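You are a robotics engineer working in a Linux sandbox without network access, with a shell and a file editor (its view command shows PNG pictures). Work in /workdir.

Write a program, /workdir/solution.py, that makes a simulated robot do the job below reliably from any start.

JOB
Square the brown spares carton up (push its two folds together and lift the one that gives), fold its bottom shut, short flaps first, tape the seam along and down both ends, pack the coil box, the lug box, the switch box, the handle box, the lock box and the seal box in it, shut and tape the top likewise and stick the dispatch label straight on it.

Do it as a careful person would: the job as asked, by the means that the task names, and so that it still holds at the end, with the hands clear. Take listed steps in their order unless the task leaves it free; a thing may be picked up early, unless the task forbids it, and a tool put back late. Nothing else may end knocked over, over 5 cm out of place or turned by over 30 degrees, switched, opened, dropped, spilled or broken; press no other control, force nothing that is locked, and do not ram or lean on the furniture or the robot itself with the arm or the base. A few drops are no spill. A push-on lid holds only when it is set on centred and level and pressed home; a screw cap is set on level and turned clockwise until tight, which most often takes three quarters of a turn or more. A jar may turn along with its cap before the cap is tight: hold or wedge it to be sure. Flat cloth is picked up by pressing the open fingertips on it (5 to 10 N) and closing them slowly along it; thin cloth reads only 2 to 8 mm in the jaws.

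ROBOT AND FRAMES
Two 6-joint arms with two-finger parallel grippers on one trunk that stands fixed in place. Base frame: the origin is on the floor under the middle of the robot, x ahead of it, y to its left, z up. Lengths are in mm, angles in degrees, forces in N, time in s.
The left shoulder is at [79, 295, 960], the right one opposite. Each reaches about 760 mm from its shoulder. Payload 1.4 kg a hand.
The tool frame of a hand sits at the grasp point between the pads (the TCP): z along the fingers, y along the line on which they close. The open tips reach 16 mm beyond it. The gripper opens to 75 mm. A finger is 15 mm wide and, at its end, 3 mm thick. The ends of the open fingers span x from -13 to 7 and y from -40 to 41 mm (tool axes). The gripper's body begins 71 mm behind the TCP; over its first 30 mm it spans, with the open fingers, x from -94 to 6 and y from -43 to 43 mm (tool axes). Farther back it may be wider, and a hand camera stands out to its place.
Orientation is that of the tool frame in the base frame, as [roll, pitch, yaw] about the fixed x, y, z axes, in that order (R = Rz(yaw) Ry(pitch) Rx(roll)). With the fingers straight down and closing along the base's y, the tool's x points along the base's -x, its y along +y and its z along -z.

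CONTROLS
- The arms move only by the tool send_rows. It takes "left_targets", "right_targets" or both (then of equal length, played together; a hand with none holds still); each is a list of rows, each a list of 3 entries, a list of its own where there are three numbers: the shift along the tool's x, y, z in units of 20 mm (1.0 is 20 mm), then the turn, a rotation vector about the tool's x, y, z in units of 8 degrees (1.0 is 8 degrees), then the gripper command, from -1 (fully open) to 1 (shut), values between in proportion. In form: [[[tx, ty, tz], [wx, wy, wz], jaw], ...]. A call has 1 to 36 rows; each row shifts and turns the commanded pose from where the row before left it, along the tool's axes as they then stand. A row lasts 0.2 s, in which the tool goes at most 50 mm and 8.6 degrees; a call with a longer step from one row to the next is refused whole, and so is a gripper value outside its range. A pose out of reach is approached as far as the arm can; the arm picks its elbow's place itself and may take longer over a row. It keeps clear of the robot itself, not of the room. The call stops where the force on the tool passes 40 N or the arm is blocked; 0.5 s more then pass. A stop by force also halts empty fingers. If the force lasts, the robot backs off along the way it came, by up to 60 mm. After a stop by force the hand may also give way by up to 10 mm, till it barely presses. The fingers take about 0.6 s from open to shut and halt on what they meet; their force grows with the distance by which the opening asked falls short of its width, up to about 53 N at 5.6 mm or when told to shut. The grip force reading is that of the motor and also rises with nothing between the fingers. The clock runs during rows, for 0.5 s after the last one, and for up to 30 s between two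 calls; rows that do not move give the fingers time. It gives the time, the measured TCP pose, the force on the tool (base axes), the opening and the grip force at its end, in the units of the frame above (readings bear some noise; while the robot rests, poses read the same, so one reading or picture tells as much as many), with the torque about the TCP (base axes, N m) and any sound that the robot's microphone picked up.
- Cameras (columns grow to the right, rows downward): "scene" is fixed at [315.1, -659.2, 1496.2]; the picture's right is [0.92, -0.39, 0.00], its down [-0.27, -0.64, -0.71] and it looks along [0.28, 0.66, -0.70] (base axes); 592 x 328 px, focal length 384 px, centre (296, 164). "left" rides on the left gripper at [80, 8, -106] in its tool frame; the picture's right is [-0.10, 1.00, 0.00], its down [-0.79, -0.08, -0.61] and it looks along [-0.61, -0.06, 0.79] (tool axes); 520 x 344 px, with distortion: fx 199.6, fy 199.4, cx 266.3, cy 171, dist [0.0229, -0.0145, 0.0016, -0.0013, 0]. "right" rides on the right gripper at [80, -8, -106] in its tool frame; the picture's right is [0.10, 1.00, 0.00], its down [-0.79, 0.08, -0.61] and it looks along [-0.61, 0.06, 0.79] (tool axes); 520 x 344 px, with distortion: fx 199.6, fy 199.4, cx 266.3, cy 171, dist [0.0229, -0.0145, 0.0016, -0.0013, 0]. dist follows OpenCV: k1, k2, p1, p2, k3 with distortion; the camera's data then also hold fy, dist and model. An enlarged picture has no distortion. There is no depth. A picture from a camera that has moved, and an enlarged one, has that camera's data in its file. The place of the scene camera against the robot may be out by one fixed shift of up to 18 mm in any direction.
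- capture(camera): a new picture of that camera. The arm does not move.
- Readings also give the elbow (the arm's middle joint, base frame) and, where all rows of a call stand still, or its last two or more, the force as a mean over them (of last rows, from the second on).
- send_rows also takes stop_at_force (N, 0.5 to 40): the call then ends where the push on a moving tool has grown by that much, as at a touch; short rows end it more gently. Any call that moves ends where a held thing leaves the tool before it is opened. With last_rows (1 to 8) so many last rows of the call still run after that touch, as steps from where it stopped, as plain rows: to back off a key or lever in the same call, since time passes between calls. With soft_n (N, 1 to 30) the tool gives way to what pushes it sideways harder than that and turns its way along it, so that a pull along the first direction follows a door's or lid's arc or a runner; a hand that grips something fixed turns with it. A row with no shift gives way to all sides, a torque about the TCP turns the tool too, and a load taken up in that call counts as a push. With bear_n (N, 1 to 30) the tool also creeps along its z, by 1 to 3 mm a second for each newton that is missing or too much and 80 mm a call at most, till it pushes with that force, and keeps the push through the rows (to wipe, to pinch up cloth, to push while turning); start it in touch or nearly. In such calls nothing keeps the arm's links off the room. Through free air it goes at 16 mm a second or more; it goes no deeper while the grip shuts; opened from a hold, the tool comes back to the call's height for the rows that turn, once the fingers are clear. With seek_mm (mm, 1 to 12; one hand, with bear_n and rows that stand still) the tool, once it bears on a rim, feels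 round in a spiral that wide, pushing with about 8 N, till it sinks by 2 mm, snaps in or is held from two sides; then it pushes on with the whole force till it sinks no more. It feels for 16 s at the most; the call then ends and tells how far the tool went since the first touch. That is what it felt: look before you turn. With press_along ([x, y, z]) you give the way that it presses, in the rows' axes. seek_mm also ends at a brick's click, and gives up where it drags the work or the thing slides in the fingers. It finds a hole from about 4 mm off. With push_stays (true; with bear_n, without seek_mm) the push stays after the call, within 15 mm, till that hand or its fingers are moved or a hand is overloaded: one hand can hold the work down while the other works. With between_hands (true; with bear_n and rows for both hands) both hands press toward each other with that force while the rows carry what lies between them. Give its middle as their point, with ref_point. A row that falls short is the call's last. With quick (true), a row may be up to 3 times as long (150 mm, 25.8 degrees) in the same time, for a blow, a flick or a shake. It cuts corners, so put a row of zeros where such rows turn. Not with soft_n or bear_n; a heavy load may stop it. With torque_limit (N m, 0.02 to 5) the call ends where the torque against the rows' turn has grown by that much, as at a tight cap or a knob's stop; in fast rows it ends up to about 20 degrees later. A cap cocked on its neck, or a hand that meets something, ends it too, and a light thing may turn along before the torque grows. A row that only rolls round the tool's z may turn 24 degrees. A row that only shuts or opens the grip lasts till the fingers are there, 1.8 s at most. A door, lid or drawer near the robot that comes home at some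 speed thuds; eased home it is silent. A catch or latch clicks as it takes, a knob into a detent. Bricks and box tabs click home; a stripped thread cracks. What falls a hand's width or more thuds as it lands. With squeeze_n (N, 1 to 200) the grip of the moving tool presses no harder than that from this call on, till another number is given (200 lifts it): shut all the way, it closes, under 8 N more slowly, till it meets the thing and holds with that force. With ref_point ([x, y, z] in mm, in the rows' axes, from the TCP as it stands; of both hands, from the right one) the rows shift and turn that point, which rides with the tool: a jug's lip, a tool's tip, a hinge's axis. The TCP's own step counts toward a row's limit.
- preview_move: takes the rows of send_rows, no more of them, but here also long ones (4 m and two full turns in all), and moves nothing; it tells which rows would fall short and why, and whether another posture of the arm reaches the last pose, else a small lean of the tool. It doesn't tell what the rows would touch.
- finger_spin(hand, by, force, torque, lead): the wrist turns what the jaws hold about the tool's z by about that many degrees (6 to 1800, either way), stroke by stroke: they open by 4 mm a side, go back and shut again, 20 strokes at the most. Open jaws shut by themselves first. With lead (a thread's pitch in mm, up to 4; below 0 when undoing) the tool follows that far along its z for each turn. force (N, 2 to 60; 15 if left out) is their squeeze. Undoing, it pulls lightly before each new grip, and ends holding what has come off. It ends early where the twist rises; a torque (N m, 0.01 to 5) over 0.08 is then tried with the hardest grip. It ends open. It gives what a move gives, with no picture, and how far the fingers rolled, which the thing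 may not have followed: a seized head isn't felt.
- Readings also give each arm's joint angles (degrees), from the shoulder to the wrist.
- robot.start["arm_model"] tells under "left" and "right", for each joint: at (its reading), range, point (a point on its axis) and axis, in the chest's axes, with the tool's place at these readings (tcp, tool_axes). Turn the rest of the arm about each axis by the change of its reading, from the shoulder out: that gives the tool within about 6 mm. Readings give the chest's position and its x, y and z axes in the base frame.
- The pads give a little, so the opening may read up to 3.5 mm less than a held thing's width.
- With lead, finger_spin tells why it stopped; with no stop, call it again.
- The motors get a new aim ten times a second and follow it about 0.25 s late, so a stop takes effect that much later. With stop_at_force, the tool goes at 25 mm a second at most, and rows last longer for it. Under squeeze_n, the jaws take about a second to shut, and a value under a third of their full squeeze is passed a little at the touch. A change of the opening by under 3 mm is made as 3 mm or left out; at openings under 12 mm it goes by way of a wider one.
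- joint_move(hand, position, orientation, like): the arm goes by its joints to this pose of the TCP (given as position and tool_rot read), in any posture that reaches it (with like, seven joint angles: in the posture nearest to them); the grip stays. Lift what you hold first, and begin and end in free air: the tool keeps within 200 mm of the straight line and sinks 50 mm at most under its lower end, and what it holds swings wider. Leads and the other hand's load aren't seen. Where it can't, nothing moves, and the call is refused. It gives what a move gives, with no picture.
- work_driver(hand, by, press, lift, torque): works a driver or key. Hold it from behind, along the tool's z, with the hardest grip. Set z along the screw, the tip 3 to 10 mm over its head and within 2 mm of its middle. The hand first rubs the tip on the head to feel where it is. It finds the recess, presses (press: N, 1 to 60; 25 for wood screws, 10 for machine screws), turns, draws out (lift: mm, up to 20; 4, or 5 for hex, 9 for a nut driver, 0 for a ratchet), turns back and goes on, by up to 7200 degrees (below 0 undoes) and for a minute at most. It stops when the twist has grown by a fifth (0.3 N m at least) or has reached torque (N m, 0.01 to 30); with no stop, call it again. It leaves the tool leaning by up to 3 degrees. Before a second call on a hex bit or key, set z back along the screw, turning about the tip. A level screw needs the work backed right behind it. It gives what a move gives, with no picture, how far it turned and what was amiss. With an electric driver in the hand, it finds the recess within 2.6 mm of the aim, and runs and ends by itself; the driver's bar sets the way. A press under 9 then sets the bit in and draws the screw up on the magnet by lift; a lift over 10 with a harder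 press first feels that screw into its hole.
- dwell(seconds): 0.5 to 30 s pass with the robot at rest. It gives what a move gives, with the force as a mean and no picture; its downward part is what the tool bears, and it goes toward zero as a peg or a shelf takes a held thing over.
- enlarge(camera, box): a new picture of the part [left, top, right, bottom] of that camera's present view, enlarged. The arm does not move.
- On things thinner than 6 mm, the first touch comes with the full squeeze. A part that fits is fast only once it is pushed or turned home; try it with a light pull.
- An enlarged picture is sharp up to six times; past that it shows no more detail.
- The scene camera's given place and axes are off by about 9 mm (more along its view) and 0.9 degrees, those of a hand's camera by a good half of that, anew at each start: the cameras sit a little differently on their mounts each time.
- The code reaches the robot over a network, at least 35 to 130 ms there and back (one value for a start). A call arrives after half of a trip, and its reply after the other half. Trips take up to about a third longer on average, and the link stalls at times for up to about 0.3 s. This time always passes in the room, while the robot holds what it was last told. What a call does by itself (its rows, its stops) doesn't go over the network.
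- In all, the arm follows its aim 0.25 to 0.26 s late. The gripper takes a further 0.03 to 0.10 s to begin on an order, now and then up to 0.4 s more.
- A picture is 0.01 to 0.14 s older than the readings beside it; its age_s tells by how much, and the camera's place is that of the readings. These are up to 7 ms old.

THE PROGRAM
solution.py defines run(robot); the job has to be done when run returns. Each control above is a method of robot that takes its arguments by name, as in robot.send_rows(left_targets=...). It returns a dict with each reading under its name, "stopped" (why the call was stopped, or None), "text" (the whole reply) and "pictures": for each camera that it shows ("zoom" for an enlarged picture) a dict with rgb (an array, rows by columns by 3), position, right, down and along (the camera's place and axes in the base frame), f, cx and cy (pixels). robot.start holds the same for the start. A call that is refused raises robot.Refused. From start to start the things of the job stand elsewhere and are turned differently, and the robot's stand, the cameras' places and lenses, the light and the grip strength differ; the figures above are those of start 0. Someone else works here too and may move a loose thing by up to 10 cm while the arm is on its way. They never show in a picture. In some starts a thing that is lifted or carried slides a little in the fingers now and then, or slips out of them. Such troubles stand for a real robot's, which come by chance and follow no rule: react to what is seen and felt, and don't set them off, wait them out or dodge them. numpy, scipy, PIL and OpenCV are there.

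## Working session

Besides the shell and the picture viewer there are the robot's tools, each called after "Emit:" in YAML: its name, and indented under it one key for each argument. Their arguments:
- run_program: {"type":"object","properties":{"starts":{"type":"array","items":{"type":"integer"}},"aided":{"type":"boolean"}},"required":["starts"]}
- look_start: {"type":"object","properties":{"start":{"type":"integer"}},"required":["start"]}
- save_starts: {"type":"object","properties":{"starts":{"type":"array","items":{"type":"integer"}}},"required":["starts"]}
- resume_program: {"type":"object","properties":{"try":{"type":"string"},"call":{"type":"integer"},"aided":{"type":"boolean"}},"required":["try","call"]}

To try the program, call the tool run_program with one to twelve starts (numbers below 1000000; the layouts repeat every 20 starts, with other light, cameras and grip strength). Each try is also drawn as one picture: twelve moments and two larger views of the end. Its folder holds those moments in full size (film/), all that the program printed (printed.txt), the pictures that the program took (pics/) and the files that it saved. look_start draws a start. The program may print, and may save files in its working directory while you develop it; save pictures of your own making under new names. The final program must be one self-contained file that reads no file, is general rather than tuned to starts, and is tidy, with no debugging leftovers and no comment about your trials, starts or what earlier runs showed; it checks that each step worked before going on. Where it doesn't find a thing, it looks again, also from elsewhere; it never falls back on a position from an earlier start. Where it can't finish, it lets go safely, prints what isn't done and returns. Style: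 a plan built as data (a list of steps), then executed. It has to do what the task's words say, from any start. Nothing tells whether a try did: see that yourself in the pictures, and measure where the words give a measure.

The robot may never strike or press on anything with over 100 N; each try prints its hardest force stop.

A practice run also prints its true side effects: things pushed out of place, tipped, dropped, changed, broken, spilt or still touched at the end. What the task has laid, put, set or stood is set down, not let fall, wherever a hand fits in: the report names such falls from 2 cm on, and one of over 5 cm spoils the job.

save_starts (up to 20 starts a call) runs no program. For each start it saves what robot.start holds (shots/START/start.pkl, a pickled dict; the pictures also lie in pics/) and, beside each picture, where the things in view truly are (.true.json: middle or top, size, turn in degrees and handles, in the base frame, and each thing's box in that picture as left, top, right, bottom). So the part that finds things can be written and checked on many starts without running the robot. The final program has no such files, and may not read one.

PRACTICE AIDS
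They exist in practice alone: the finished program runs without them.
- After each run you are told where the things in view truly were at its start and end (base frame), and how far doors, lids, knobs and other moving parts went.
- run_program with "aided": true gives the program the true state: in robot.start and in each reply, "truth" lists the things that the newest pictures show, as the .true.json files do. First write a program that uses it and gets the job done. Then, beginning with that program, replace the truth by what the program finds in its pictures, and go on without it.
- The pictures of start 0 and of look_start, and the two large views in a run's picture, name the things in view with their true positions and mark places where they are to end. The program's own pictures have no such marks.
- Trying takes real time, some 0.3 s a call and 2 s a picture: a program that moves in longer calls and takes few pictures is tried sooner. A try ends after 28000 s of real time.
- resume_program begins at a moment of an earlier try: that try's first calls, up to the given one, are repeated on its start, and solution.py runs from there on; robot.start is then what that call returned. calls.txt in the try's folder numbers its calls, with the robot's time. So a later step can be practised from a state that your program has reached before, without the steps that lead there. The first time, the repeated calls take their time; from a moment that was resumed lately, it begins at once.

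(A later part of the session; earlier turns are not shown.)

Emit:
run_program:
  starts: [32,34,47,49,50,53,56,57,58,62]
  aided: true

```text
start 32: the program ran to its end; ended at 1820 s after 1052 calls; force stops 0; side effects: none; picture: runs/081_start32/film.png
truly, at the start (base frame, mm): brown spares carton middle [490.0, -46.0, 742.0], turned -69.0 degrees; coil box middle [525.0, 384.0, 759.0], turned -177.0 degrees; brown spares carton inside top [449.0, -62.0, 818.0], turned -69.0 degrees; lug box middle [492.0, 127.0, 757.0], turned -71.0 degrees; switch box middle [548.0, 256.0, 755.0], turned -138.0 degrees; handle box middle [448.0, 239.0, 754.0], turned -12.0 degrees; lock box middle [407.0, 338.0, 753.0], turned 171.0 degrees; seal box middle [404.0, 130.0, 752.0], turned -47.0 degrees; dispatch label middle [728.0, 149.0, 815.0], turned -63.0 degrees; brown spares carton left bottom flap middle [398.0, -44.0, 748.0], turned to 0.0 degrees (shut 90.0, open 0.0); brown spares carton front bottom flap middle [407.0, -78.0, 742.0], turned to 0.0 degrees (shut 90.0, open 0.0); brown spares carton left wall middle [478.0, -14.0, 748.0], turned to 2.0 degrees (shut 90.0, open 0.0); brown spares carton back bottom flap middle [460.0, -218.0, 751.0], turned to 0.0 degrees (shut 90.0, open 0.0); brown spares carton left top flap middle [557.0, 17.0, 748.0], turned to 0.0 degrees (shut 90.0, open 0.0); brown spares carton back wall middle [543.0, -187.0, 751.0], turned to 178.0 degrees (shut 90.0, open 0.0); brown spares carton front top flap middle [573.0, -15.0, 742.0], turned to 0.0 degrees (shut 90.0, open 0.0)
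truly, at the end (base frame, mm): brown spares carton middle [474.0, -71.0, 792.0], turned -34.0 degrees; seal box middle [514.0, -155.0, 759.0], turned -125.0 degrees; dispatch label middle [454.0, -107.0, 845.0], turned -124.0 degrees; brown spares carton back top flap middle [414.0, -170.0, 843.0], turned to 90.2 degrees (shut 90.0, open 0.0); brown spares carton back wall middle [393.0, -201.0, 792.0], turned to 92.5 degrees (shut 90.0, open 0.0); brown spares carton left top flap middle [374.0, -93.0, 839.0], turned to 89.9 degrees (shut 90.0, open 0.0); brown spares carton right top flap middle [494.0, -179.0, 839.0], turned to 89.9 degrees (shut 90.0, open 0.0); brown spares carton left wall middle [341.0, -73.0, 792.0], turned to 87.5 degrees (shut 90.0, open 0.0); brown spares carton front top flap middle [453.0, -102.0, 843.0], turned to 90.2 degrees (shut 90.0, open 0.0); brown spares carton back bottom flap middle [414.0, -170.0, 742.0], turned to 90.0 degrees (shut 90.0, open 0.0); brown spares carton right wall middle [526.0, -199.0, 792.0], turned to 87.5 degrees (shut 90.0, open 0.0)
truly, parts that move: brown spares carton left bottom flap turns from 90 (shut) to 0 (open) degrees: 0 at the start, 0 to 149 on the way, 89.7 at the end; brown spares carton front bottom flap turns from 90 (shut) to 0 (open) degrees: 0 at the start, 0 to 90.3 on the way, 90 at the end; brown spares carton left wall turns from 90 (shut) to 0 (open) degrees: 2 at the start, 2 to 101 on the way, 87.5 at the end; brown spares carton back bottom flap turns from 90 (shut) to 0 (open) degrees: 0 at the start, 0 to 90.3 on the way, 90 at the end; brown spares carton left top flap turns from 90 (shut) to 0 (open) degrees: 0 at the start, -2.7 to 143.7 on the way, 89.9 at the end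; brown spares carton back wall turns from 90 (shut) to 0 (open) degrees: 178 at the start, 45 to 178 on the way, 92.5 at the end; brown spares carton front top flap turns from 90 (shut) to 0 (open) degrees: 0 at the start, 0 to 90.3 on the way, 90.2 at the end; brown spares carton back top flap turns from 90 (shut) to 0 (open) degrees: 0 at the start, 0 to 90.3 on the way, 90.2 at the end

start 34: the program ran to its end; ended at 2020 s after 1204 calls; force stops 0; side effects: none; picture: runs/081_start34/film.png
truly, at the start (base frame, mm): coil box middle [500.0, 120.0, 759.0], turned 128.0 degrees; brown spares carton inside top [382.0, -296.0, 818.0], turned -61.0 degrees; lug box middle [437.0, -27.0, 757.0], turned 172.0 degrees; switch box middle [543.0, -96.0, 755.0], turned -101.0 degrees; handle box middle [387.0, 205.0, 754.0], turned -132.0 degrees; lock box middle [412.0, 78.0, 753.0], turned -88.0 degrees; seal box middle [340.0, 52.0, 752.0], turned -103.0 degrees; dispatch label middle [651.0, -3.0, 815.0], turned -99.0 degrees; brown spares carton left bottom flap middle [330.0, -284.0, 748.0], turned to 0.0 degrees (shut 90.0, open 0.0); brown spares carton front bottom flap middle [343.0, -317.0, 742.0], turned to 0.0 degrees (shut 90.0, open 0.0); brown spares carton left wall middle [404.0, -243.0, 748.0], turned to 2.0 degrees (shut 90.0, open 0.0); brown spares carton back bottom flap middle [416.0, -448.0, 751.0], turned to 0.0 degrees (shut 90.0, open 0.0); brown spares carton left top flap middle [479.0, -203.0, 748.0], turned to 0.0 degrees (shut 90.0, open 0.0); brown spares carton front top flap middle [499.0, -231.0, 742.0], turned to 0.0 degrees (shut 90.0, open 0.0); brown spares carton back wall middle [493.0, -406.0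, 751.0], turned to 178.0 degrees (shut 90.0, open 0.0); brown spares carton back top flap middle [571.0, -363.0, 751.0], turned to 0.0 degrees (shut 90.0, open 0.0)
truly, at the end (base frame, mm): brown spares carton middle [461.0, -80.0, 792.0], turned -35.0 degrees; dispatch label middle [438.0, -116.0, 845.0], turned -122.0 degrees; brown spares carton back top flap middle [393.0, -173.0, 843.0], turned to 90.3 degrees (shut 90.0, open 0.0); brown spares carton left top flap middle [356.0, -100.0, 839.0], turned to 90.0 degrees (shut 90.0, open 0.0); brown spares carton back wall middle [371.0, -204.0, 792.0], turned to 89.4 degrees (shut 90.0, open 0.0); brown spares carton right top flap middle [477.0, -184.0, 839.0], turned to 90.3 degrees (shut 90.0, open 0.0); brown spares carton left wall middle [325.0, -78.0, 792.0], turned to 90.6 degrees (shut 90.0, open 0.0); brown spares carton front top flap middle [439.0, -111.0, 843.0], turned to 90.3 degrees (shut 90.0, open 0.0); brown spares carton right wall middle [508.0, -207.0, 792.0], turned to 90.6 degrees (shut 90.0, open 0.0)
truly, parts that move: brown spares carton left bottom flap turns from 90 (shut) to 0 (open) degrees: 0 at the start, 0 to 150.1 on the way, 89.7 at the end; brown spares carton front bottom flap turns from 90 (shut) to 0 (open) degrees: 0 at the start, -2.8 to 90.4 on the way, 90 at the end; brown spares carton left wall turns from 90 (shut) to 0 (open) degrees: 2 at the start, 2 to 102.4 on the way, 90.6 at the end; brown spares carton back bottom flap turns from 90 (shut) to 0 (open) degrees: 0 at the start, -3.2 to 90.4 on the way, 90 at the end; brown spares carton left top flap turns from 90 (shut) to 0 (open) degrees: 0 at the start, -0.1 to 143.5 on the way, 90 at the end; brown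 spares carton front top flap turns from 90 (shut) to 0 (open) degrees: 0 at the start, 0 to 90.3 on the way, 90.3 at the end; brown spares carton back wall turns from 90 (shut) to 0 (open) degrees: 178 at the start, 45 to 178 on the way, 89.4 at the end; brown spares carton back top flap turns from 90 (shut) to 0 (open) degrees: 0 at the start, -0.2 to 90.4 on the way, 90.3 at the end

start 47: the program ran to its end; ended at 2098 s after 1223 calls; force stops 0; side effects: none; picture: runs/081_start47/film.png
truly, at the start (base frame, mm): brown spares carton middle [430.0, -90.0, 742.0], turned -90.0 degrees; coil box middle [488.0, 293.0, 759.0], turned -1.0 degrees; brown spares carton inside top [385.0, -90.0, 818.0], turned -90.0 degrees; lug box middle [342.0, 326.0, 757.0], turned 164.0 degrees; switch box middle [434.0, 60.0, 755.0], turned 12.0 degrees; handle box middle [275.0, 266.0, 754.0], turned -1.0 degrees; lock box middle [288.0, 160.0, 753.0], turned 34.0 degrees; seal box middle [414.0, 139.0, 752.0], turned 17.0 degrees; dispatch label middle [590.0, 130.0, 815.0], turned -90.0 degrees; brown spares carton left bottom flap middle [345.0, -55.0, 748.0], turned to 0.0 degrees (shut 90.0, open 0.0); brown spares carton front bottom flap middle [341.0, -90.0, 742.0], turned to 0.0 degrees (shut 90.0, open 0.0); brown spares carton left wall middle [430.0, -55.0, 748.0], turned to 2.0 degrees (shut 90.0, open 0.0); brown spares carton back bottom flap middle [341.0, -240.0, 751.0], turned to 0.0 degrees (shut 90.0, open 0.0); brown spares carton right bottom flap middle [345.0, -275.0, 744.0], turned to -0.0 degrees (shut 90.0, open 0.0); brown spares carton back wall middle [430.0, -240.0, 751.0], turned to 178.0 degrees (shut 90.0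, open 0.0); brown spares carton left top flap middle [515.0, -55.0, 748.0], turned to 0.0 degrees (shut 90.0, open 0.0)
truly, at the end (base frame, mm): brown spares carton middle [466.0, -78.0, 792.0], turned -35.0 degrees; seal box middle [506.0, -162.0, 759.0], turned 54.0 degrees; dispatch label middle [438.0, -113.0, 845.0], turned -126.0 degrees; brown spares carton back top flap middle [398.0, -172.0, 843.0], turned to 90.3 degrees (shut 90.0, open 0.0); brown spares carton back wall middle [376.0, -203.0, 792.0], turned to 89.4 degrees (shut 90.0, open 0.0); brown spares carton left top flap middle [360.0, -99.0, 839.0], turned to 90.0 degrees (shut 90.0, open 0.0); brown spares carton right top flap middle [482.0, -183.0, 839.0], turned to 90.3 degrees (shut 90.0, open 0.0); brown spares carton front top flap middle [444.0, -110.0, 843.0], turned to 90.3 degrees (shut 90.0, open 0.0); brown spares carton left wall middle [329.0, -77.0, 792.0], turned to 90.6 degrees (shut 90.0, open 0.0); brown spares carton back bottom flap middle [398.0, -172.0, 742.0], turned to 90.0 degrees (shut 90.0, open 0.0); brown spares carton right wall middle [512.0, -205.0, 792.0], turned to 90.6 degrees (shut 90.0, open 0.0)
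truly, parts that move: brown spares carton left bottom flap turns from 90 (shut) to 0 (open) degrees: 0 at the start, 0 to 154 on the way, 89.7 at the end; brown spares carton front bottom flap turns from 90 (shut) to 0 (open) degrees: 0 at the start, -1.9 to 90.6 on the way, 90 at the end; brown spares carton left wall turns from 90 (shut) to 0 (open) degrees: 2 at the start, 2 to 101.1 on the way, 90.6 at the end; brown spares carton back bottom flap turns from 90 (shut) to 0 (open) degrees: 0 at the start, -2 to 90.5 on the way, 90 at the end; brown spares carton right bottom flap turns from 90 (shut) to 0 (open) degrees: -0 at the start, -0 to 148.3 on the way, 89.7 at the end; brown spares carton back wall turns from 90 (shut) to 0 (open) degrees: 178 at the start, 45 to 178 on the way, 89.4 at the end; brown spares carton left top flap turns from 90 (shut) to 0 (open) degrees: 0 at the start, -0.7 to 143.5 on the way, 90 at the end; brown spares carton front top flap turns from 90 (shut) to 0 (open) degrees: 0 at the start, -1.5 to 90.3 on the way, 90.3 at the end

start 49: the program ran to its end; ended at 329 s after 183 calls; force stops 1, the hardest at 40 N; side effects: none; picture: runs/081_start49/film.png
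truly, at the start (base frame, mm): brown spares carton middle [477.0, -241.0, 742.0], turned -77.0 degrees; coil box middle [449.0, 150.0, 759.0], turned 6.0 degrees; brown spares carton inside top [434.0, -250.0, 818.0], turned -77.0 degrees; lug box middle [576.0, 98.0, 757.0], turned 117.0 degrees; switch box middle [470.0, -58.0, 755.0], turned 173.0 degrees; handle box middle [336.0, 131.0, 754.0], turned -73.0 degrees; lock box middle [420.0, 55.0, 753.0], turned -129.0 degrees; seal box middle [327.0, -99.0, 752.0], turned 79.0 degrees; dispatch label middle [563.0, -22.0, 815.0], turned -85.0 degrees; brown spares carton front bottom flap middle [391.0, -260.0, 742.0], turned to 0.0 degrees (shut 90.0, open 0.0); brown spares carton left bottom flap middle [387.0, -225.0, 748.0], turned to 0.0 degrees (shut 90.0, open 0.0); brown spares carton back bottom flap middle [424.0, -406.0, 751.0], turned to 0.0 degrees (shut 90.0, open 0.0); brown spares carton left wall middle [470.0, -206.0, 748.0], turned to 2.0 degrees (shut 90.0, open 0.0); brown spares carton back wall middle [510.0, -387.0, 751.0], turned to 178.0 degrees (shut 90.0, open 0.0); brown spares carton left top flap middle [553.0, -188.0, 748.0], turned to 0.0 degrees (shut 90.0, open 0.0); brown spares carton front top flap middle [564.0, -221.0, 742.0], turned to 0.0 degrees (shut 90.0, open 0.0)
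truly, at the end (base frame, mm): brown spares carton middle [369.0, -158.0, 742.0], turned -89.0 degrees; coil box middle [449.0, 150.0, 759.0], turned 6.0 degrees; brown spares carton inside top [324.0, -159.0, 818.0], turned -89.0 degrees; lug box middle [576.0, 98.0, 757.0], turned 117.0 degrees; switch box middle [448.0, 247.0, 755.0], turned 159.0 degrees; handle box middle [336.0, 131.0, 754.0], turned -73.0 degrees; lock box middle [374.0, 250.0, 753.0], turned 180.0 degrees; seal box middle [297.0, 198.0, 752.0], turned -20.0 degrees; dispatch label middle [563.0, -22.0, 815.0], turned -85.0 degrees; brown spares carton back bottom flap middle [281.0, -229.0, 878.0], turned to 0.4 degrees (shut 90.0, open 0.0); brown spares carton back wall middle [370.0, -227.0, 879.0], turned to 117.4 degrees (shut 90.0, open 0.0); brown spares carton right bottom flap middle [287.0, -306.0, 809.0], turned to -0.0 degrees (shut 90.0, open 0.0); brown spares carton right wall middle [372.0, -304.0, 809.0], turned to 62.6 degrees (shut 90.0, open 0.0); brown spares carton back top flap middle [459.0, -225.0, 879.0], turned to 0.0 degrees (shut 90.0, open 0.0); brown spares carton left bottom flap middle [282.0, -83.0, 811.0], turned to 0.0 degrees (shut 90.0, open 0.0); brown spares carton right top flap middle [457.0, -302.0, 809.0], turned to -0.0 degrees (shut 90.0, open 0.0)
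truly, parts that move: brown spares carton front bottom flap turns from 90 (shut) to 0 (open) degrees: 0 at the start, 0 to 0.2 on the way, 0.2 at the end; brown spares carton left bottom flap turns from 90 (shut) to 0 (open) degrees: 0 at the start, 0 to 0 on the way, 0 at the end; brown spares carton back bottom flap turns from 90 (shut) to 0 (open) degrees: 0 at the start, 0 to 0.4 on the way, 0.4 at the end; brown spares carton left wall turns from 90 (shut) to 0 (open) degrees: 2 at the start, 2 to 103 on the way, 62.6 at the end; brown spares carton back wall turns from 90 (shut) to 0 (open) degrees: 178 at the start, 63.1 to 178 on the way, 117.4 at the end; brown spares carton left top flap turns from 90 (shut) to 0 (open) degrees: 0 at the start, 0 to 0 on the way, 0 at the end; brown spares carton front top flap turns from 90 (shut) to 0 (open) degrees: 0 at the start, 0 to 0.2 on the way, 0.2 at the end; brown spares carton back top flap turns from 90 (shut) to 0 (open) degrees: 0 at the start, 0 to 0 on the way, 0 at the end
FAILED 5 square the carton up

start 50: the program ran to its end; ended at 1733 s after 964 calls; force stops 0; side effects: none; picture: runs/081_start50/film.png
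truly, at the start (base frame, mm): brown spares carton middle [419.0, -220.0, 742.0], turned -73.0 degrees; coil box middle [455.0, 224.0, 759.0], turned -151.0 degrees; brown spares carton inside top [376.0, -233.0, 818.0], turned -73.0 degrees; lug box middle [335.0, 205.0, 757.0], turned 51.0 degrees; switch box middle [329.0, -35.0, 755.0], turned 64.0 degrees; handle box middle [565.0, 228.0, 754.0], turned 178.0 degrees; lock box middle [326.0, 67.0, 753.0], turned -156.0 degrees; seal box middle [410.0, -6.0, 752.0], turned 52.0 degrees; dispatch label middle [556.0, 57.0, 815.0], turned -76.0 degrees; brown spares carton left bottom flap middle [327.0, -211.0, 748.0], turned to 0.0 degrees (shut 90.0, open 0.0); brown spares carton front bottom flap middle [334.0, -246.0, 742.0], turned to 0.0 degrees (shut 90.0, open 0.0); brown spares carton left wall middle [409.0, -187.0, 748.0], turned to 2.0 degrees (shut 90.0, open 0.0); brown spares carton left top flap middle [490.0, -162.0, 748.0], turned to 0.0 degrees (shut 90.0, open 0.0); brown spares carton back bottom flap middle [377.0, -389.0, 751.0], turned to 0.0 degrees (shut 90.0, open 0.0); brown spares carton front top flap middle [504.0, -195.0, 742.0], turned to 0.0 degrees (shut 90.0, open 0.0); brown spares carton back wall middle [462.0, -364.0, 751.0], turned to 178.0 degrees (shut 90.0, open 0.0)
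truly, at the end (base frame, mm): brown spares carton middle [483.0, -80.0, 792.0], turned -35.0 degrees; seal box middle [515.0, -161.0, 759.0], turned 54.0 degrees; dispatch label middle [556.0, 57.0, 815.0], turned -76.0 degrees; brown spares carton back top flap middle [398.0, -207.0, 881.0], turned to 1.5 degrees (shut 90.0, open 0.0); brown spares carton left top flap middle [380.0, -100.0, 841.0], turned to 87.0 degrees (shut 90.0, open 0.0); brown spares carton back wall middle [397.0, -207.0, 792.0], turned to 91.7 degrees (shut 90.0, open 0.0); brown spares carton right top flap middle [500.0, -188.0, 847.0], turned to 78.6 degrees (shut 90.0, open 0.0); brown spares carton front top flap middle [479.0, -85.0, 881.0], turned to 10.4 degrees (shut 90.0, open 0.0); brown spares carton left wall middle [349.0, -79.0, 792.0], turned to 88.3 degrees (shut 90.0, open 0.0); brown spares carton back bottom flap middle [419.0, -176.0, 742.0], turned to 90.0 degrees (shut 90.0, open 0.0); brown spares carton right wall middle [531.0, -208.0, 792.0], turned to 88.3 degrees (shut 90.0, open 0.0); label feeder middle [581.0, 63.0, 777.0], turned -76.0 degrees
truly, parts that move: brown spares carton left bottom flap turns from 90 (shut) to 0 (open) degrees: 0 at the start, 0 to 157 on the way, 89.7 at the end; brown spares carton front bottom flap turns from 90 (shut) to 0 (open) degrees: 0 at the start, 0 to 90.5 on the way, 90 at the end; brown spares carton left wall turns from 90 (shut) to 0 (open) degrees: 2 at the start, 2 to 99.9 on the way, 88.3 at the end; brown spares carton left top flap turns from 90 (shut) to 0 (open) degrees: 0 at the start, -0.1 to 143.6 on the way, 87 at the end; brown spares carton back bottom flap turns from 90 (shut) to 0 (open) degrees: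 0 at the start, 0 to 90.3 on the way, 90 at the end; brown spares carton front top flap turns from 90 (shut) to 0 (open) degrees: 0 at the start, -0.9 to 23.4 on the way, 10.4 at the end; brown spares carton back wall turns from 90 (shut) to 0 (open) degrees: 178 at the start, 45 to 178 on the way, 91.7 at the end; brown spares carton back top flap turns from 90 (shut) to 0 (open) degrees: 0 at the start, 0 to 5.8 on the way, 1.5 at the end
FAILED 28 fold the long top flaps

start 53: the program ran to its end; ended at 2219 s after 1303 calls; force stops 0; side effects: none; picture: runs/081_start53/film.png
truly, at the start (base frame, mm): brown spares carton middle [369.0, -158.0, 742.0], turned -60.0 degrees; coil box middle [457.0, 143.0, 759.0], turned -106.0 degrees; brown spares carton inside top [331.0, -180.0, 818.0], turned -60.0 degrees; lug box middle [435.0, 38.0, 757.0], turned 57.0 degrees; switch box middle [475.0, 289.0, 755.0], turned 173.0 degrees; handle box middle [325.0, 190.0, 754.0], turned -96.0 degrees; lock box middle [343.0, 90.0, 753.0], turned -64.0 degrees; seal box middle [387.0, 319.0, 752.0], turned -119.0 degrees; dispatch label middle [604.0, 102.0, 815.0], turned -106.0 degrees; brown spares carton left bottom flap middle [278.0, -170.0, 748.0], turned to 0.0 degrees (shut 90.0, open 0.0); brown spares carton left wall middle [352.0, -128.0, 748.0], turned to 2.0 degrees (shut 90.0, open 0.0); brown spares carton front bottom flap middle [292.0, -202.0, 742.0], turned to 0.0 degrees (shut 90.0, open 0.0); brown spares carton left top flap middle [425.0, -85.0, 748.0], turned to 0.0 degrees (shut 90.0, open 0.0); brown spares carton front top flap middle [446.0, -114.0, 742.0], turned to 0.0 degrees (shut 90.0, open 0.0); label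 feeder middle [629.0, 95.0, 777.0], turned -106.0 degrees; brown spares carton back bottom flap middle [367.0, -332.0, 751.0], turned to 0.0 degrees (shut 90.0, open 0.0)
truly, at the end (base frame, mm): brown spares carton middle [472.0, -73.0, 792.0], turned -34.0 degrees; dispatch label middle [447.0, -107.0, 845.0], turned -123.0 degrees; brown spares carton back top flap middle [408.0, -170.0, 843.0], turned to 90.3 degrees (shut 90.0, open 0.0); brown spares carton back wall middle [386.0, -201.0, 792.0], turned to 90.5 degrees (shut 90.0, open 0.0); brown spares carton left top flap middle [368.0, -96.0, 839.0], turned to 90.0 degrees (shut 90.0, open 0.0); brown spares carton right top flap middle [490.0, -179.0, 839.0], turned to 90.4 degrees (shut 90.0, open 0.0); brown spares carton front top flap middle [450.0, -105.0, 843.0], turned to 90.2 degrees (shut 90.0, open 0.0); brown spares carton left wall middle [336.0, -75.0, 792.0], turned to 89.5 degrees (shut 90.0, open 0.0); brown spares carton right wall middle [522.0, -200.0, 792.0], turned to 89.5 degrees (shut 90.0, open 0.0)
truly, parts that move: brown spares carton left bottom flap turns from 90 (shut) to 0 (open) degrees: 0 at the start, 0 to 147.7 on the way, 89.7 at the end; brown spares carton left wall turns from 90 (shut) to 0 (open) degrees: 2 at the start, 2 to 101.6 on the way, 89.5 at the end; brown spares carton front bottom flap turns from 90 (shut) to 0 (open) degrees: 0 at the start, 0 to 90.3 on the way, 90 at the end; brown spares carton left top flap turns from 90 (shut) to 0 (open) degrees: 0 at the start, -0.1 to 143.5 on the way, 90 at the end; brown spares carton front top flap turns from 90 (shut) to 0 (open) degrees: 0 at the start, -0.6 to 90.3 on the way, 90.2 at the end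; brown spares carton back bottom flap turns from 90 (shut) to 0 (open) degrees: 0 at the start, 0 to 90.3 on the way, 90 at the end; brown spares carton back wall turns from 90 (shut) to 0 (open) degrees: 178 at the start, 45 to 178 on the way, 90.5 at the end; brown spares carton back top flap turns from 90 (shut) to 0 (open) degrees: 0 at the start, 0 to 90.4 on the way, 90.3 at the end

start 56: the program ran to its end; ended at 1932 s after 1176 calls; force stops 0; side effects: none; picture: runs/081_start56/film.png
truly, at the start (base frame, mm): brown spares carton middle [464.0, -155.0, 742.0], turned -75.0 degrees; coil box middle [353.0, 147.0, 759.0], turned -43.0 degrees; brown spares carton inside top [421.0, -166.0, 818.0], turned -75.0 degrees; lug box middle [633.0, -68.0, 757.0], turned -168.0 degrees; switch box middle [626.0, 253.0, 755.0], turned -7.0 degrees; handle box middle [536.0, 66.0, 754.0], turned 10.0 degrees; lock box middle [410.0, 17.0, 753.0], turned 170.0 degrees; seal box middle [458.0, 133.0, 752.0], turned -40.0 degrees; dispatch label middle [657.0, 107.0, 815.0], turned -112.0 degrees; brown spares carton left bottom flap middle [373.0, -143.0, 748.0], turned to 0.0 degrees (shut 90.0, open 0.0); brown spares carton front bottom flap middle [378.0, -178.0, 742.0], turned to 0.0 degrees (shut 90.0, open 0.0); brown spares carton left wall middle [455.0, -121.0, 748.0], turned to 2.0 degrees (shut 90.0, open 0.0); brown spares carton back bottom flap middle [417.0, -323.0, 751.0], turned to 0.0 degrees (shut 90.0, open 0.0); brown spares carton left top flap middle [537.0, -99.0, 748.0], turned to 0.0 degrees (shut 90.0, open 0.0); brown spares carton back wall middle [503.0, -300.0, 751.0], turned to 178.0 degrees (shut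 90.0, open 0.0); brown spares carton front top flap middle [550.0, -132.0, 742.0], turned to 0.0 degrees (shut 90.0, open 0.0)
truly, at the end (base frame, mm): brown spares carton middle [471.0, -66.0, 792.0], turned -36.0 degrees; seal box middle [508.0, -151.0, 759.0], turned 55.0 degrees; dispatch label middle [657.0, 107.0, 815.0], turned -112.0 degrees; brown spares carton back top flap middle [403.0, -160.0, 843.0], turned to 90.4 degrees (shut 90.0, open 0.0); brown spares carton back wall middle [381.0, -191.0, 792.0], turned to 89.9 degrees (shut 90.0, open 0.0); brown spares carton left top flap middle [366.0, -86.0, 838.0], turned to 91.0 degrees (shut 90.0, open 0.0); brown spares carton right top flap middle [486.0, -172.0, 838.0], turned to 91.1 degrees (shut 90.0, open 0.0); brown spares carton front top flap middle [449.0, -97.0, 843.0], turned to 90.0 degrees (shut 90.0, open 0.0); brown spares carton left wall middle [335.0, -64.0, 792.0], turned to 90.1 degrees (shut 90.0, open 0.0); brown spares carton back bottom flap middle [403.0, -160.0, 742.0], turned to 90.0 degrees (shut 90.0, open 0.0); brown spares carton right wall middle [517.0, -194.0, 792.0], turned to 90.1 degrees (shut 90.0, open 0.0)
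truly, parts that move: brown spares carton left bottom flap turns from 90 (shut) to 0 (open) degrees: 0 at the start, 0 to 152.6 on the way, 89.7 at the end; brown spares carton front bottom flap turns from 90 (shut) to 0 (open) degrees: 0 at the start, 0 to 90.5 on the way, 90 at the end; brown spares carton left wall turns from 90 (shut) to 0 (open) degrees: 2 at the start, 2 to 102 on the way, 90.1 at the end; brown spares carton back bottom flap turns from 90 (shut) to 0 (open) degrees: 0 at the start, 0 to 90.5 on the way, 90 at the end; brown spares carton left top flap turns from 90 (shut) to 0 (open) degrees: 0 at the start, -0.1 to 143.5 on the way, 91 at the end; brown spares carton back wall turns from 90 (shut) to 0 (open) degrees: 178 at the start, 45 to 178 on the way, 89.9 at the end; brown spares carton front top flap turns from 90 (shut) to 0 (open) degrees: 0 at the start, 0 to 90.3 on the way, 90 at the end; brown spares carton back top flap turns from 90 (shut) to 0 (open) degrees: 0 at the start, -0.2 to 90.4 on the way, 90.4 at the end
FAILED 31 tape the left half of the top

start 57: the program ran to its end; ended at 1916 s after 1076 calls; force stops 0; side effects: none; picture: runs/081_start57/film.png
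truly, at the start (base frame, mm): brown spares carton middle [544.0, -173.0, 742.0], turned -73.0 degrees; coil box middle [439.0, 109.0, 759.0], turned -83.0 degrees; brown spares carton inside top [502.0, -186.0, 818.0], turned -73.0 degrees; lug box middle [462.0, 319.0, 757.0], turned -174.0 degrees; switch box middle [587.0, 48.0, 755.0], turned -154.0 degrees; handle box middle [381.0, 214.0, 754.0], turned -18.0 degrees; lock box middle [396.0, -28.0, 753.0], turned 14.0 degrees; seal box middle [356.0, 93.0, 752.0], turned 95.0 degrees; dispatch label middle [600.0, 205.0, 815.0], turned -76.0 degrees; brown spares carton left bottom flap middle [453.0, -164.0, 748.0], turned to 0.0 degrees (shut 90.0, open 0.0); brown spares carton front bottom flap middle [459.0, -199.0, 742.0], turned to 0.0 degrees (shut 90.0, open 0.0); brown spares carton left wall middle [534.0, -140.0, 748.0], turned to 2.0 degrees (shut 90.0, open 0.0); brown spares carton back bottom flap middle [503.0, -343.0, 751.0], turned to 0.0 degrees (shut 90.0, open 0.0); brown spares carton left top flap middle [616.0, -115.0, 748.0], turned to 0.0 degrees (shut 90.0, open 0.0); brown spares carton back wall middle [588.0, -317.0, 751.0], turned to 178.0 degrees (shut 90.0, open 0.0); brown spares carton front top flap middle [629.0, -148.0, 742.0], turned to 0.0 degrees (shut 90.0, open 0.0)
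truly, at the end (base frame, mm): brown spares carton middle [465.0, -77.0, 792.0], turned -34.0 degrees; seal box middle [503.0, -157.0, 759.0], turned -125.0 degrees; dispatch label middle [442.0, -116.0, 845.0], turned -118.0 degrees; brown spares carton back top flap middle [401.0, -173.0, 843.0], turned to 90.3 degrees (shut 90.0, open 0.0); brown spares carton back wall middle [380.0, -204.0, 792.0], turned to 90.7 degrees (shut 90.0, open 0.0); brown spares carton left top flap middle [362.0, -99.0, 839.0], turned to 90.0 degrees (shut 90.0, open 0.0); brown spares carton right top flap middle [483.0, -183.0, 839.0], turned to 90.0 degrees (shut 90.0, open 0.0); brown spares carton front top flap middle [444.0, -108.0, 843.0], turned to 90.3 degrees (shut 90.0, open 0.0); brown spares carton left wall middle [330.0, -77.0, 792.0], turned to 89.3 degrees (shut 90.0, open 0.0); brown spares carton back bottom flap middle [401.0, -173.0, 742.0], turned to 90.0 degrees (shut 90.0, open 0.0); brown spares carton right wall middle [515.0, -204.0, 792.0], turned to 89.3 degrees (shut 90.0, open 0.0)
truly, parts that move: brown spares carton left bottom flap turns from 90 (shut) to 0 (open) degrees: 0 at the start, 0 to 154.4 on the way, 89.7 at the end; brown spares carton front bottom flap turns from 90 (shut) to 0 (open) degrees: 0 at the start, -1.5 to 90.6 on the way, 90 at the end; brown spares carton left wall turns from 90 (shut) to 0 (open) degrees: 2 at the start, 2 to 101.7 on the way, 89.3 at the end; brown spares carton back bottom flap turns from 90 (shut) to 0 (open) degrees: 0 at the start, -0.9 to 90.5 on the way, 90 at the end; brown spares carton left top flap turns from 90 (shut) to 0 (open) degrees: 0 at the start, 0 to 143.5 on the way, 90 at the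 end; brown spares carton back wall turns from 90 (shut) to 0 (open) degrees: 178 at the start, 45 to 178 on the way, 90.7 at the end; brown spares carton front top flap turns from 90 (shut) to 0 (open) degrees: 0 at the start, -0.3 to 90.4 on the way, 90.3 at the end; brown spares carton back top flap turns from 90 (shut) to 0 (open) degrees: 0 at the start, -0.2 to 90.4 on the way, 90.3 at the end

start 58: the program ran to its end; ended at 1963 s after 1156 calls; force stops 0; side effects: none; picture: runs/081_start58/film.png
truly, at the start (base frame, mm): brown spares carton middle [504.0, -191.0, 742.0], turned -93.0 degrees; coil box middle [515.0, 125.0, 759.0], turned -159.0 degrees; brown spares carton inside top [459.0, -189.0, 818.0], turned -93.0 degrees; lug box middle [670.0, 185.0, 757.0], turned 63.0 degrees; switch box middle [425.0, 175.0, 755.0], turned -39.0 degrees; handle box middle [622.0, 1.0, 754.0], turned 22.0 degrees; lock box middle [422.0, 70.0, 753.0], turned 39.0 degrees; seal box middle [525.0, 10.0, 752.0], turned 61.0 degrees; dispatch label middle [711.0, 37.0, 815.0], turned -87.0 degrees; brown spares carton front bottom flap middle [415.0, -187.0, 742.0], turned to 0.0 degrees (shut 90.0, open 0.0); brown spares carton left bottom flap middle [421.0, -152.0, 748.0], turned to 0.0 degrees (shut 90.0, open 0.0); brown spares carton back bottom flap middle [408.0, -337.0, 751.0], turned to 0.0 degrees (shut 90.0, open 0.0); brown spares carton left wall middle [506.0, -156.0, 748.0], turned to 2.0 degrees (shut 90.0, open 0.0); brown spares carton back wall middle [496.0, -341.0, 751.0], turned to 178.0 degrees (shut 90.0, open 0.0); brown spares carton left top flap middle [590.0, -160.0, 748.0], turned to 0.0 degrees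 (shut 90.0, open 0.0); brown spares carton front top flap middle [593.0, -196.0, 742.0], turned to 0.0 degrees (shut 90.0, open 0.0)
truly, at the end (base frame, mm): brown spares carton middle [470.0, -66.0, 792.0], turned -33.0 degrees; dispatch label middle [451.0, -105.0, 845.0], turned -119.0 degrees; brown spares carton back top flap middle [412.0, -166.0, 843.0], turned to 90.3 degrees (shut 90.0, open 0.0); brown spares carton left top flap middle [370.0, -90.0, 839.0], turned to 90.0 degrees (shut 90.0, open 0.0); brown spares carton back wall middle [391.0, -198.0, 792.0], turned to 92.5 degrees (shut 90.0, open 0.0); brown spares carton left wall middle [337.0, -71.0, 792.0], turned to 87.5 degrees (shut 90.0, open 0.0); brown spares carton right top flap middle [491.0, -174.0, 839.0], turned to 90.4 degrees (shut 90.0, open 0.0); brown spares carton front top flap middle [449.0, -98.0, 843.0], turned to 90.3 degrees (shut 90.0, open 0.0); brown spares carton right wall middle [524.0, -194.0, 792.0], turned to 87.5 degrees (shut 90.0, open 0.0)
truly, parts that move: brown spares carton front bottom flap turns from 90 (shut) to 0 (open) degrees: 0 at the start, 0 to 90.4 on the way, 90 at the end; brown spares carton left bottom flap turns from 90 (shut) to 0 (open) degrees: 0 at the start, 0 to 150 on the way, 89.7 at the end; brown spares carton back bottom flap turns from 90 (shut) to 0 (open) degrees: 0 at the start, 0 to 90.3 on the way, 90 at the end; brown spares carton left wall turns from 90 (shut) to 0 (open) degrees: 2 at the start, 2 to 103.4 on the way, 87.5 at the end; brown spares carton back wall turns from 90 (shut) to 0 (open) degrees: 178 at the start, 45 to 178 on the way, 92.5 at the end; brown spares carton left top flap turns from 90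 (shut) to 0 (open) degrees: 0 at the start, -1.6 to 143.6 on the way, 90 at the end; brown spares carton front top flap turns from 90 (shut) to 0 (open) degrees: 0 at the start, -1.5 to 90.3 on the way, 90.3 at the end; brown spares carton back top flap turns from 90 (shut) to 0 (open) degrees: 0 at the start, -0.1 to 90.4 on the way, 90.3 at the end

start 62: the program ran to its end; ended at 1906 s after 1127 calls; force stops 0; side effects: none; picture: runs/081_start62/film.png
truly, at the start (base frame, mm): brown spares carton middle [533.0, -142.0, 742.0], turned -89.0 degrees; coil box middle [425.0, 47.0, 759.0], turned -75.0 degrees; brown spares carton inside top [488.0, -142.0, 818.0], turned -89.0 degrees; lug box middle [541.0, 16.0, 757.0], turned 76.0 degrees; switch box middle [563.0, 116.0, 755.0], turned -78.0 degrees; handle box middle [483.0, 281.0, 754.0], turned -143.0 degrees; lock box middle [474.0, 166.0, 753.0], turned 32.0 degrees; seal box middle [580.0, 278.0, 752.0], turned -9.0 degrees; dispatch label middle [691.0, 117.0, 815.0], turned -68.0 degrees; brown spares carton front bottom flap middle [444.0, -143.0, 742.0], turned to 0.0 degrees (shut 90.0, open 0.0); brown spares carton left bottom flap middle [447.0, -108.0, 748.0], turned to 0.0 degrees (shut 90.0, open 0.0); brown spares carton back bottom flap middle [446.0, -293.0, 751.0], turned to 0.0 degrees (shut 90.0, open 0.0); brown spares carton left wall middle [532.0, -107.0, 748.0], turned to 2.0 degrees (shut 90.0, open 0.0); brown spares carton back wall middle [535.0, -292.0, 751.0], turned to 178.0 degrees (shut 90.0, open 0.0); brown spares carton left top flap middle [617.0, -106.0, 748.0], turned to 0.0 degrees (shut 90.0, open 0.0); brown spares carton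 front top flap middle [622.0, -141.0, 742.0], turned to 0.0 degrees (shut 90.0, open 0.0)
truly, at the end (base frame, mm): brown spares carton middle [475.0, -72.0, 792.0], turned -34.0 degrees; dispatch label middle [450.0, -108.0, 845.0], turned -124.0 degrees; brown spares carton back top flap middle [415.0, -170.0, 843.0], turned to 90.3 degrees (shut 90.0, open 0.0); brown spares carton left top flap middle [374.0, -94.0, 839.0], turned to 90.0 degrees (shut 90.0, open 0.0); brown spares carton back wall middle [394.0, -202.0, 792.0], turned to 92.3 degrees (shut 90.0, open 0.0); brown spares carton left wall middle [342.0, -74.0, 792.0], turned to 87.7 degrees (shut 90.0, open 0.0); brown spares carton right top flap middle [494.0, -180.0, 839.0], turned to 90.0 degrees (shut 90.0, open 0.0); brown spares carton front top flap middle [454.0, -103.0, 843.0], turned to 90.2 degrees (shut 90.0, open 0.0); brown spares carton right wall middle [527.0, -200.0, 792.0], turned to 87.7 degrees (shut 90.0, open 0.0)
truly, parts that move: brown spares carton front bottom flap turns from 90 (shut) to 0 (open) degrees: 0 at the start, 0 to 90.4 on the way, 90 at the end; brown spares carton left bottom flap turns from 90 (shut) to 0 (open) degrees: 0 at the start, 0 to 150.9 on the way, 89.7 at the end; brown spares carton back bottom flap turns from 90 (shut) to 0 (open) degrees: 0 at the start, -0.5 to 90.3 on the way, 90 at the end; brown spares carton left wall turns from 90 (shut) to 0 (open) degrees: 2 at the start, 2 to 101.6 on the way, 87.7 at the end; brown spares carton back wall turns from 90 (shut) to 0 (open) degrees: 178 at the start, 45 to 178 on the way, 92.3 at the end; brown spares carton left top flap turns from 90 (shut) to 0 (open) degrees: 0 at the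 start, -3.5 to 143.6 on the way, 90 at the end; brown spares carton front top flap turns from 90 (shut) to 0 (open) degrees: 0 at the start, 0 to 90.3 on the way, 90.2 at the end; brown spares carton back top flap turns from 90 (shut) to 0 (open) degrees: 0 at the start, -0.1 to 90.4 on the way, 90.3 at the end
```

```bash
cd /workdir/dev; N=16 ./sm 081; grep -h CHECKP ../runs/081*/log.txt | awk '{print $4}' | sort -n | tail -1
```

```text
# 081_start32
== 2 slide the flat carton into reach  #44
   seen (464,-219,-85) corner 2 lying (0,0,0,0) | true  c(457,-141,742) -85 0
   NOT OK
== 2 slide the flat carton into reach AGAIN 1 #59
== 38 rub it down  #1007
FINISHED real 2511 s
# 081_start34
== 2 slide the flat carton into reach  #151
   seen (424,-284,-72) corner 2 lying (0,0,0,0) | true lw=2 c(396,-216,742) -73 0
   NOT OK
== 2 slide the flat carton into reach AGAIN 1 #166
== 20 pack the lug box  #563
  !! 596 1043.5 {'stopped': 'stopped in row 6 (right hand): the held thing left the tool; the commanded pose is now the measured one'}
   EXC act Trouble('stopped in row 6 (right hand): the held thing left the tool; the commanded pose is now the measured one') #598 ['pack', 'put_box', 'begin', 'swing', 'swing', 'send']
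   seen (388,-142,-84) corner 91  (0,0,0,0) | true ft=1 lw=90 c(461,-138,792) -86 90
   NOT OK
== 20 pack the lug box AGAIN 1 #610
== 30 tape the right half of the top  #956
   seen (420,-138,-34) corner 90  (90,90,90,90) | true bt=90 ft=90 lt=90 lw=90 c(462,-80,792) -35 90
   NOT OK
== 30 tape the right half of the top AGAIN 1 #989
== 38 rub it down  #1158
FINISHED real 2819 s
# 081_start47
== 24 pack the lock box  #713
  !! 727 1232.4 {'stopped': 'stopped in row 1 (left hand): the held thing left the tool; the commanded pose is now the measured one'}
   EXC act Trouble('stopped in row 1 (left hand): the held thing left the tool; the commanded pose is now the measured one') #729 ['pack', 'put_box', 'begin', 'swing', 'swing', 'send']
   seen (389,-64,-90) corner 91  (0,0,0,0) | true ft=-1 lw=90 c(464,-68,792) -90 90
   NOT OK
== 24 pack the lock box AGAIN 1 #742
== 26 fold the short top flaps  #812
   seen (386,-64,-90) corner 91  (0,89,0,134) | true ft=-1 lt=71 lw=90 rt=90 c(460,-69,792) -91 90
   NOT OK
== 26 fold the short top flaps AGAIN 1 #831
== 31 tape the left half of the top  #935
  !! 957 1641.2 {'stopped': 'stopped in row 23 (right hand): the held thing left the tool; the commanded pose is now the measured one', 'heard': 'snap, thud'}
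   EXC done Trouble('stopped in row 23 (right hand): the held thing left the tool; the commanded pose is now the measured one') #959 ['taped', 'see_carton', 'rest', 'swing', 'swing', 'send']
== 31 tape the left half of the top AGAIN 1 #959
== 38 rub it down  #1179
FINISHED real 2960 s
# 081_start49
== 5 square the carton up AGAIN 1 #156
   NO WAY r  cost0.00 margin(32,33,33,25,19,13,13,13,20,18) q4 label=67 table=100 own(48,23,23,23,23,23,23,23,23,54) sep=-3
   EXC act Trouble('there is no way to reach the top of the carton') #159 ['overbend', 'needed']
   seen (368,-190,-88) corner 62 lying (0,0,0,0) | true rw=62 c(369,-158,742) -89 0
   NOT OK
== 5 square the carton up AGAIN 2 #164
   NO WAY r  cost0.00 margin(32,34,34,25,19,13,13,13,20,18) q4 label=68 table=100 own(48,23,23,23,23,23,23,23,23,54) sep=-5
   EXC act Trouble('there is no way to reach the top of the carton') #168 ['overbend', 'needed']
   seen (368,-191,-88) corner 62 lying (0,0,0,0) | true rw=62 c(369,-158,742) -89 0
   NOT OK
== 5 square the carton up AGAIN 3 #173
   NO WAY r  cost0.00 margin(32,34,34,25,19,13,13,13,20,18) q4 label=68 table=100 own(48,23,23,23,23,23,23,23,23,54) sep=-6
   EXC act Trouble('there is no way to reach the top of the carton') #178 ['overbend', 'needed']
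   seen (368,-191,-88) corner 62 lying (0,0,0,0) | true rw=62 c(369,-158,742) -89 0
   NOT OK
FAILED
# 081_start50
   EXC act Trouble('something holds a hand back') #935 ['fold_long', 'fold', 'track']
   seen (438,-115,-38) corner 88  (2,88,12,88) | true bb=90 bt=1 ft=10 lt=87 lw=88 rt=78 c(499,-57,792) -39 90
   NOT OK
== 28 fold the long top flaps AGAIN 2 #958
   NO WAY l  cost0.06 margin(63,65,62,59,53,44,28) q4 =99 table=109 own(57,40,30,20,14,15,16) sep=145
   NO WAY r  cost0.23 margin(3,13,22,30,33,37,43) q4 =99 table=66 own(31,14,-2,-9,-9,-9,-16) sep=408
   EXC act Trouble('there is no way to reach the flaps') #958 ['fold_long', 'fold_short', 'fold', 'needed']
   seen (425,-142,-35) corner 88  (0,50,12,50) | true bb=90 bt=1 ft=10 lt=87 lw=88 rt=78 c(483,-80,792) -35 90
   NOT OK
== 28 fold the long top flaps AGAIN 3 #961
   NO WAY l  cost0.06 margin(63,65,62,59,54,44,29) q4 =99 table=109 own(57,40,30,20,14,15,16) sep=146
   NO WAY r  cost0.29 margin(16,22,27,31,35,37,36) q4 =99 table=106 own(54,44,22,12,3,5,0) sep=367
   EXC act Trouble('there is no way to reach the flaps') #961 ['fold_long', 'fold_short', 'fold', 'needed']
   seen (425,-142,-35) corner 88  (1,50,12,50) | true bb=90 bt=1 ft=10 lt=87 lw=88 rt=78 c(483,-80,792) -35 90
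   NOT OK
FAILED
# 081_start53
   seen (426,-141,-34) corner 91  (90,90,90,90) | true bb=90 fb=90 ft=1 lb=90 lw=89 rb=90 c(389,-203,866) -34 90
   NOT OK
== 13 tape the right end of the bottom AGAIN 2 #399
== 33 tape the left end of the top  #1040
  !! 1041 1782.4 {'stopped': 'stopped in row 4 (right hand): the held thing left the tool; the commanded pose is now the measured one'}
   EXC act Trouble('stopped in row 4 (right hand): the held thing left the tool; the commanded pose is now the measured one') #1043 ['tape', 'begin', 'swing', 'swing', 'send']
   seen (422,-138,-34) corner 92  (90,90,90,90) | true bb=90 bt=90 ft=90 lt=90 lw=89 rt=91 c(472,-73,792) -34 90
   NOT OK
== 33 tape the left end of the top AGAIN 1 #1056
  !! 1097 1877.8 {'stopped': 'stopped in row 5 (right hand): the held thing left the tool; the commanded pose is now the measured one'}
   EXC act Trouble('stopped in row 5 (right hand): the held thing left the tool; the commanded pose is now the measured one') #1099 ['tape', 'fetch_gun', 'rest', 'swing', 'swing', 'send']
   seen (422,-138,-35) corner 92  (90,90,90,90) | true bt=90 ft=90 lt=90 lw=89 rt=91 c(472,-73,792) -34 90
   NOT OK
== 33 tape the left end of the top AGAIN 2 #1113
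== 38 rub it down  #1256
FINISHED real 3065 s
# 081_start56
   EXC act Trouble('stopped in row 32 (right hand): the held thing left the tool; the commanded pose is now the measured one') #1096 ['tape', 'fetch_gun', 'shift_gun', 'put_gun', 'swing', 's
   seen (421,-136,-36) corner 89  (90,90,90,90) | true bb=90 bt=90 ft=90 lt=91 lw=90 rt=91 c(471,-66,792) -36 90
   NOT OK
== 31 tape the left half of the top AGAIN 1 #1110
   EXC act Trouble('the tape gun is not in view') #1119 ['tape', 'fetch_gun', 'locate_gun', 'find_gun']
   seen (421,-136,-36) corner 89  (90,90,90,90) | true bb=90 bt=90 ft=90 lt=91 lw=90 rt=91 c(471,-66,792) -36 90
   NOT OK
== 31 tape the left half of the top AGAIN 2 #1132
   EXC act Trouble('the tape gun is not in view') #1141 ['tape', 'fetch_gun', 'locate_gun', 'find_gun']
   seen (421,-136,-37) corner 89  (90,90,90,90) | true bb=90 bt=90 ft=90 lt=91 lw=90 rt=91 c(471,-66,792) -36 90
   NOT OK
== 31 tape the left half of the top AGAIN 3 #1154
   EXC act Trouble('the tape gun is not in view') #1163 ['tape', 'fetch_gun', 'locate_gun', 'find_gun']
   seen (421,-136,-37) corner 89  (90,90,90,90) | true bb=90 bt=90 ft=90 lt=91 lw=90 rt=91 c(471,-66,792) -36 90
   NOT OK
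FAILED
# 081_start57
== 2 slide the flat carton into reach  #101
   seen (433,-243,-84) corner 2 lying (0,0,0,0) | true lw=2 c(421,-168,742) -84 0
   NOT OK
== 2 slide the flat carton into reach AGAIN 1 #116
== 38 rub it down  #1028
FINISHED real 2688 s
# 081_start58
== 1 make room AGAIN 1 #81
== 20 pack the lug box  #547
  !! 598 1041.6 {'the right forearm leant on something, up to 6 N': ''}
  !! 599 1044.8 {'the right forearm leant on something, up to 5 N': ''}
== 22 pack the handle box  #645
  !! 682 1157.2 {'stopped': 'stopped in row 5 (right hand): the held thing left the tool; the commanded pose is now the measured one'}
   EXC act Trouble('stopped in row 5 (right hand): the held thing left the tool; the commanded pose is now the measured one') #684 ['pack', 'put_box', 'begin', 'swing', 'swing', 'send']
   seen (439,-142,-89) corner 87  (0,0,0,0) | true lt=-1 lw=87 c(514,-134,792) -89 90
   NOT OK
== 22 pack the handle box AGAIN 1 #697
== 30 tape the right half of the top  #900
   seen (434,-139,-34) corner 92  (90,90,90,90) | true bt=90 ft=90 lt=90 lw=87 rt=90 c(470,-66,792) -33 90
   NOT OK
== 30 tape the right half of the top AGAIN 1 #929
== 38 rub it down  #1113
FINISHED real 2749 s
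# 081_start62
== 33 tape the left end of the top  #924
  !! 925 1556.5 {'stopped': 'stopped in row 4 (right hand): the held thing left the tool; the commanded pose is now the measured one'}
   EXC act Trouble('stopped in row 4 (right hand): the held thing left the tool; the commanded pose is now the measured one') #927 ['tape', 'begin', 'swing', 'swing', 'send']
   seen (432,-139,-34) corner 92  (90,90,90,90) | true bb=90 bt=90 ft=90 lt=90 lw=87 rt=90 c(475,-72,792) -34 90
   NOT OK
== 33 tape the left end of the top AGAIN 1 #940
== 38 rub it down  #1079
FINISHED real 2641 s
273
```

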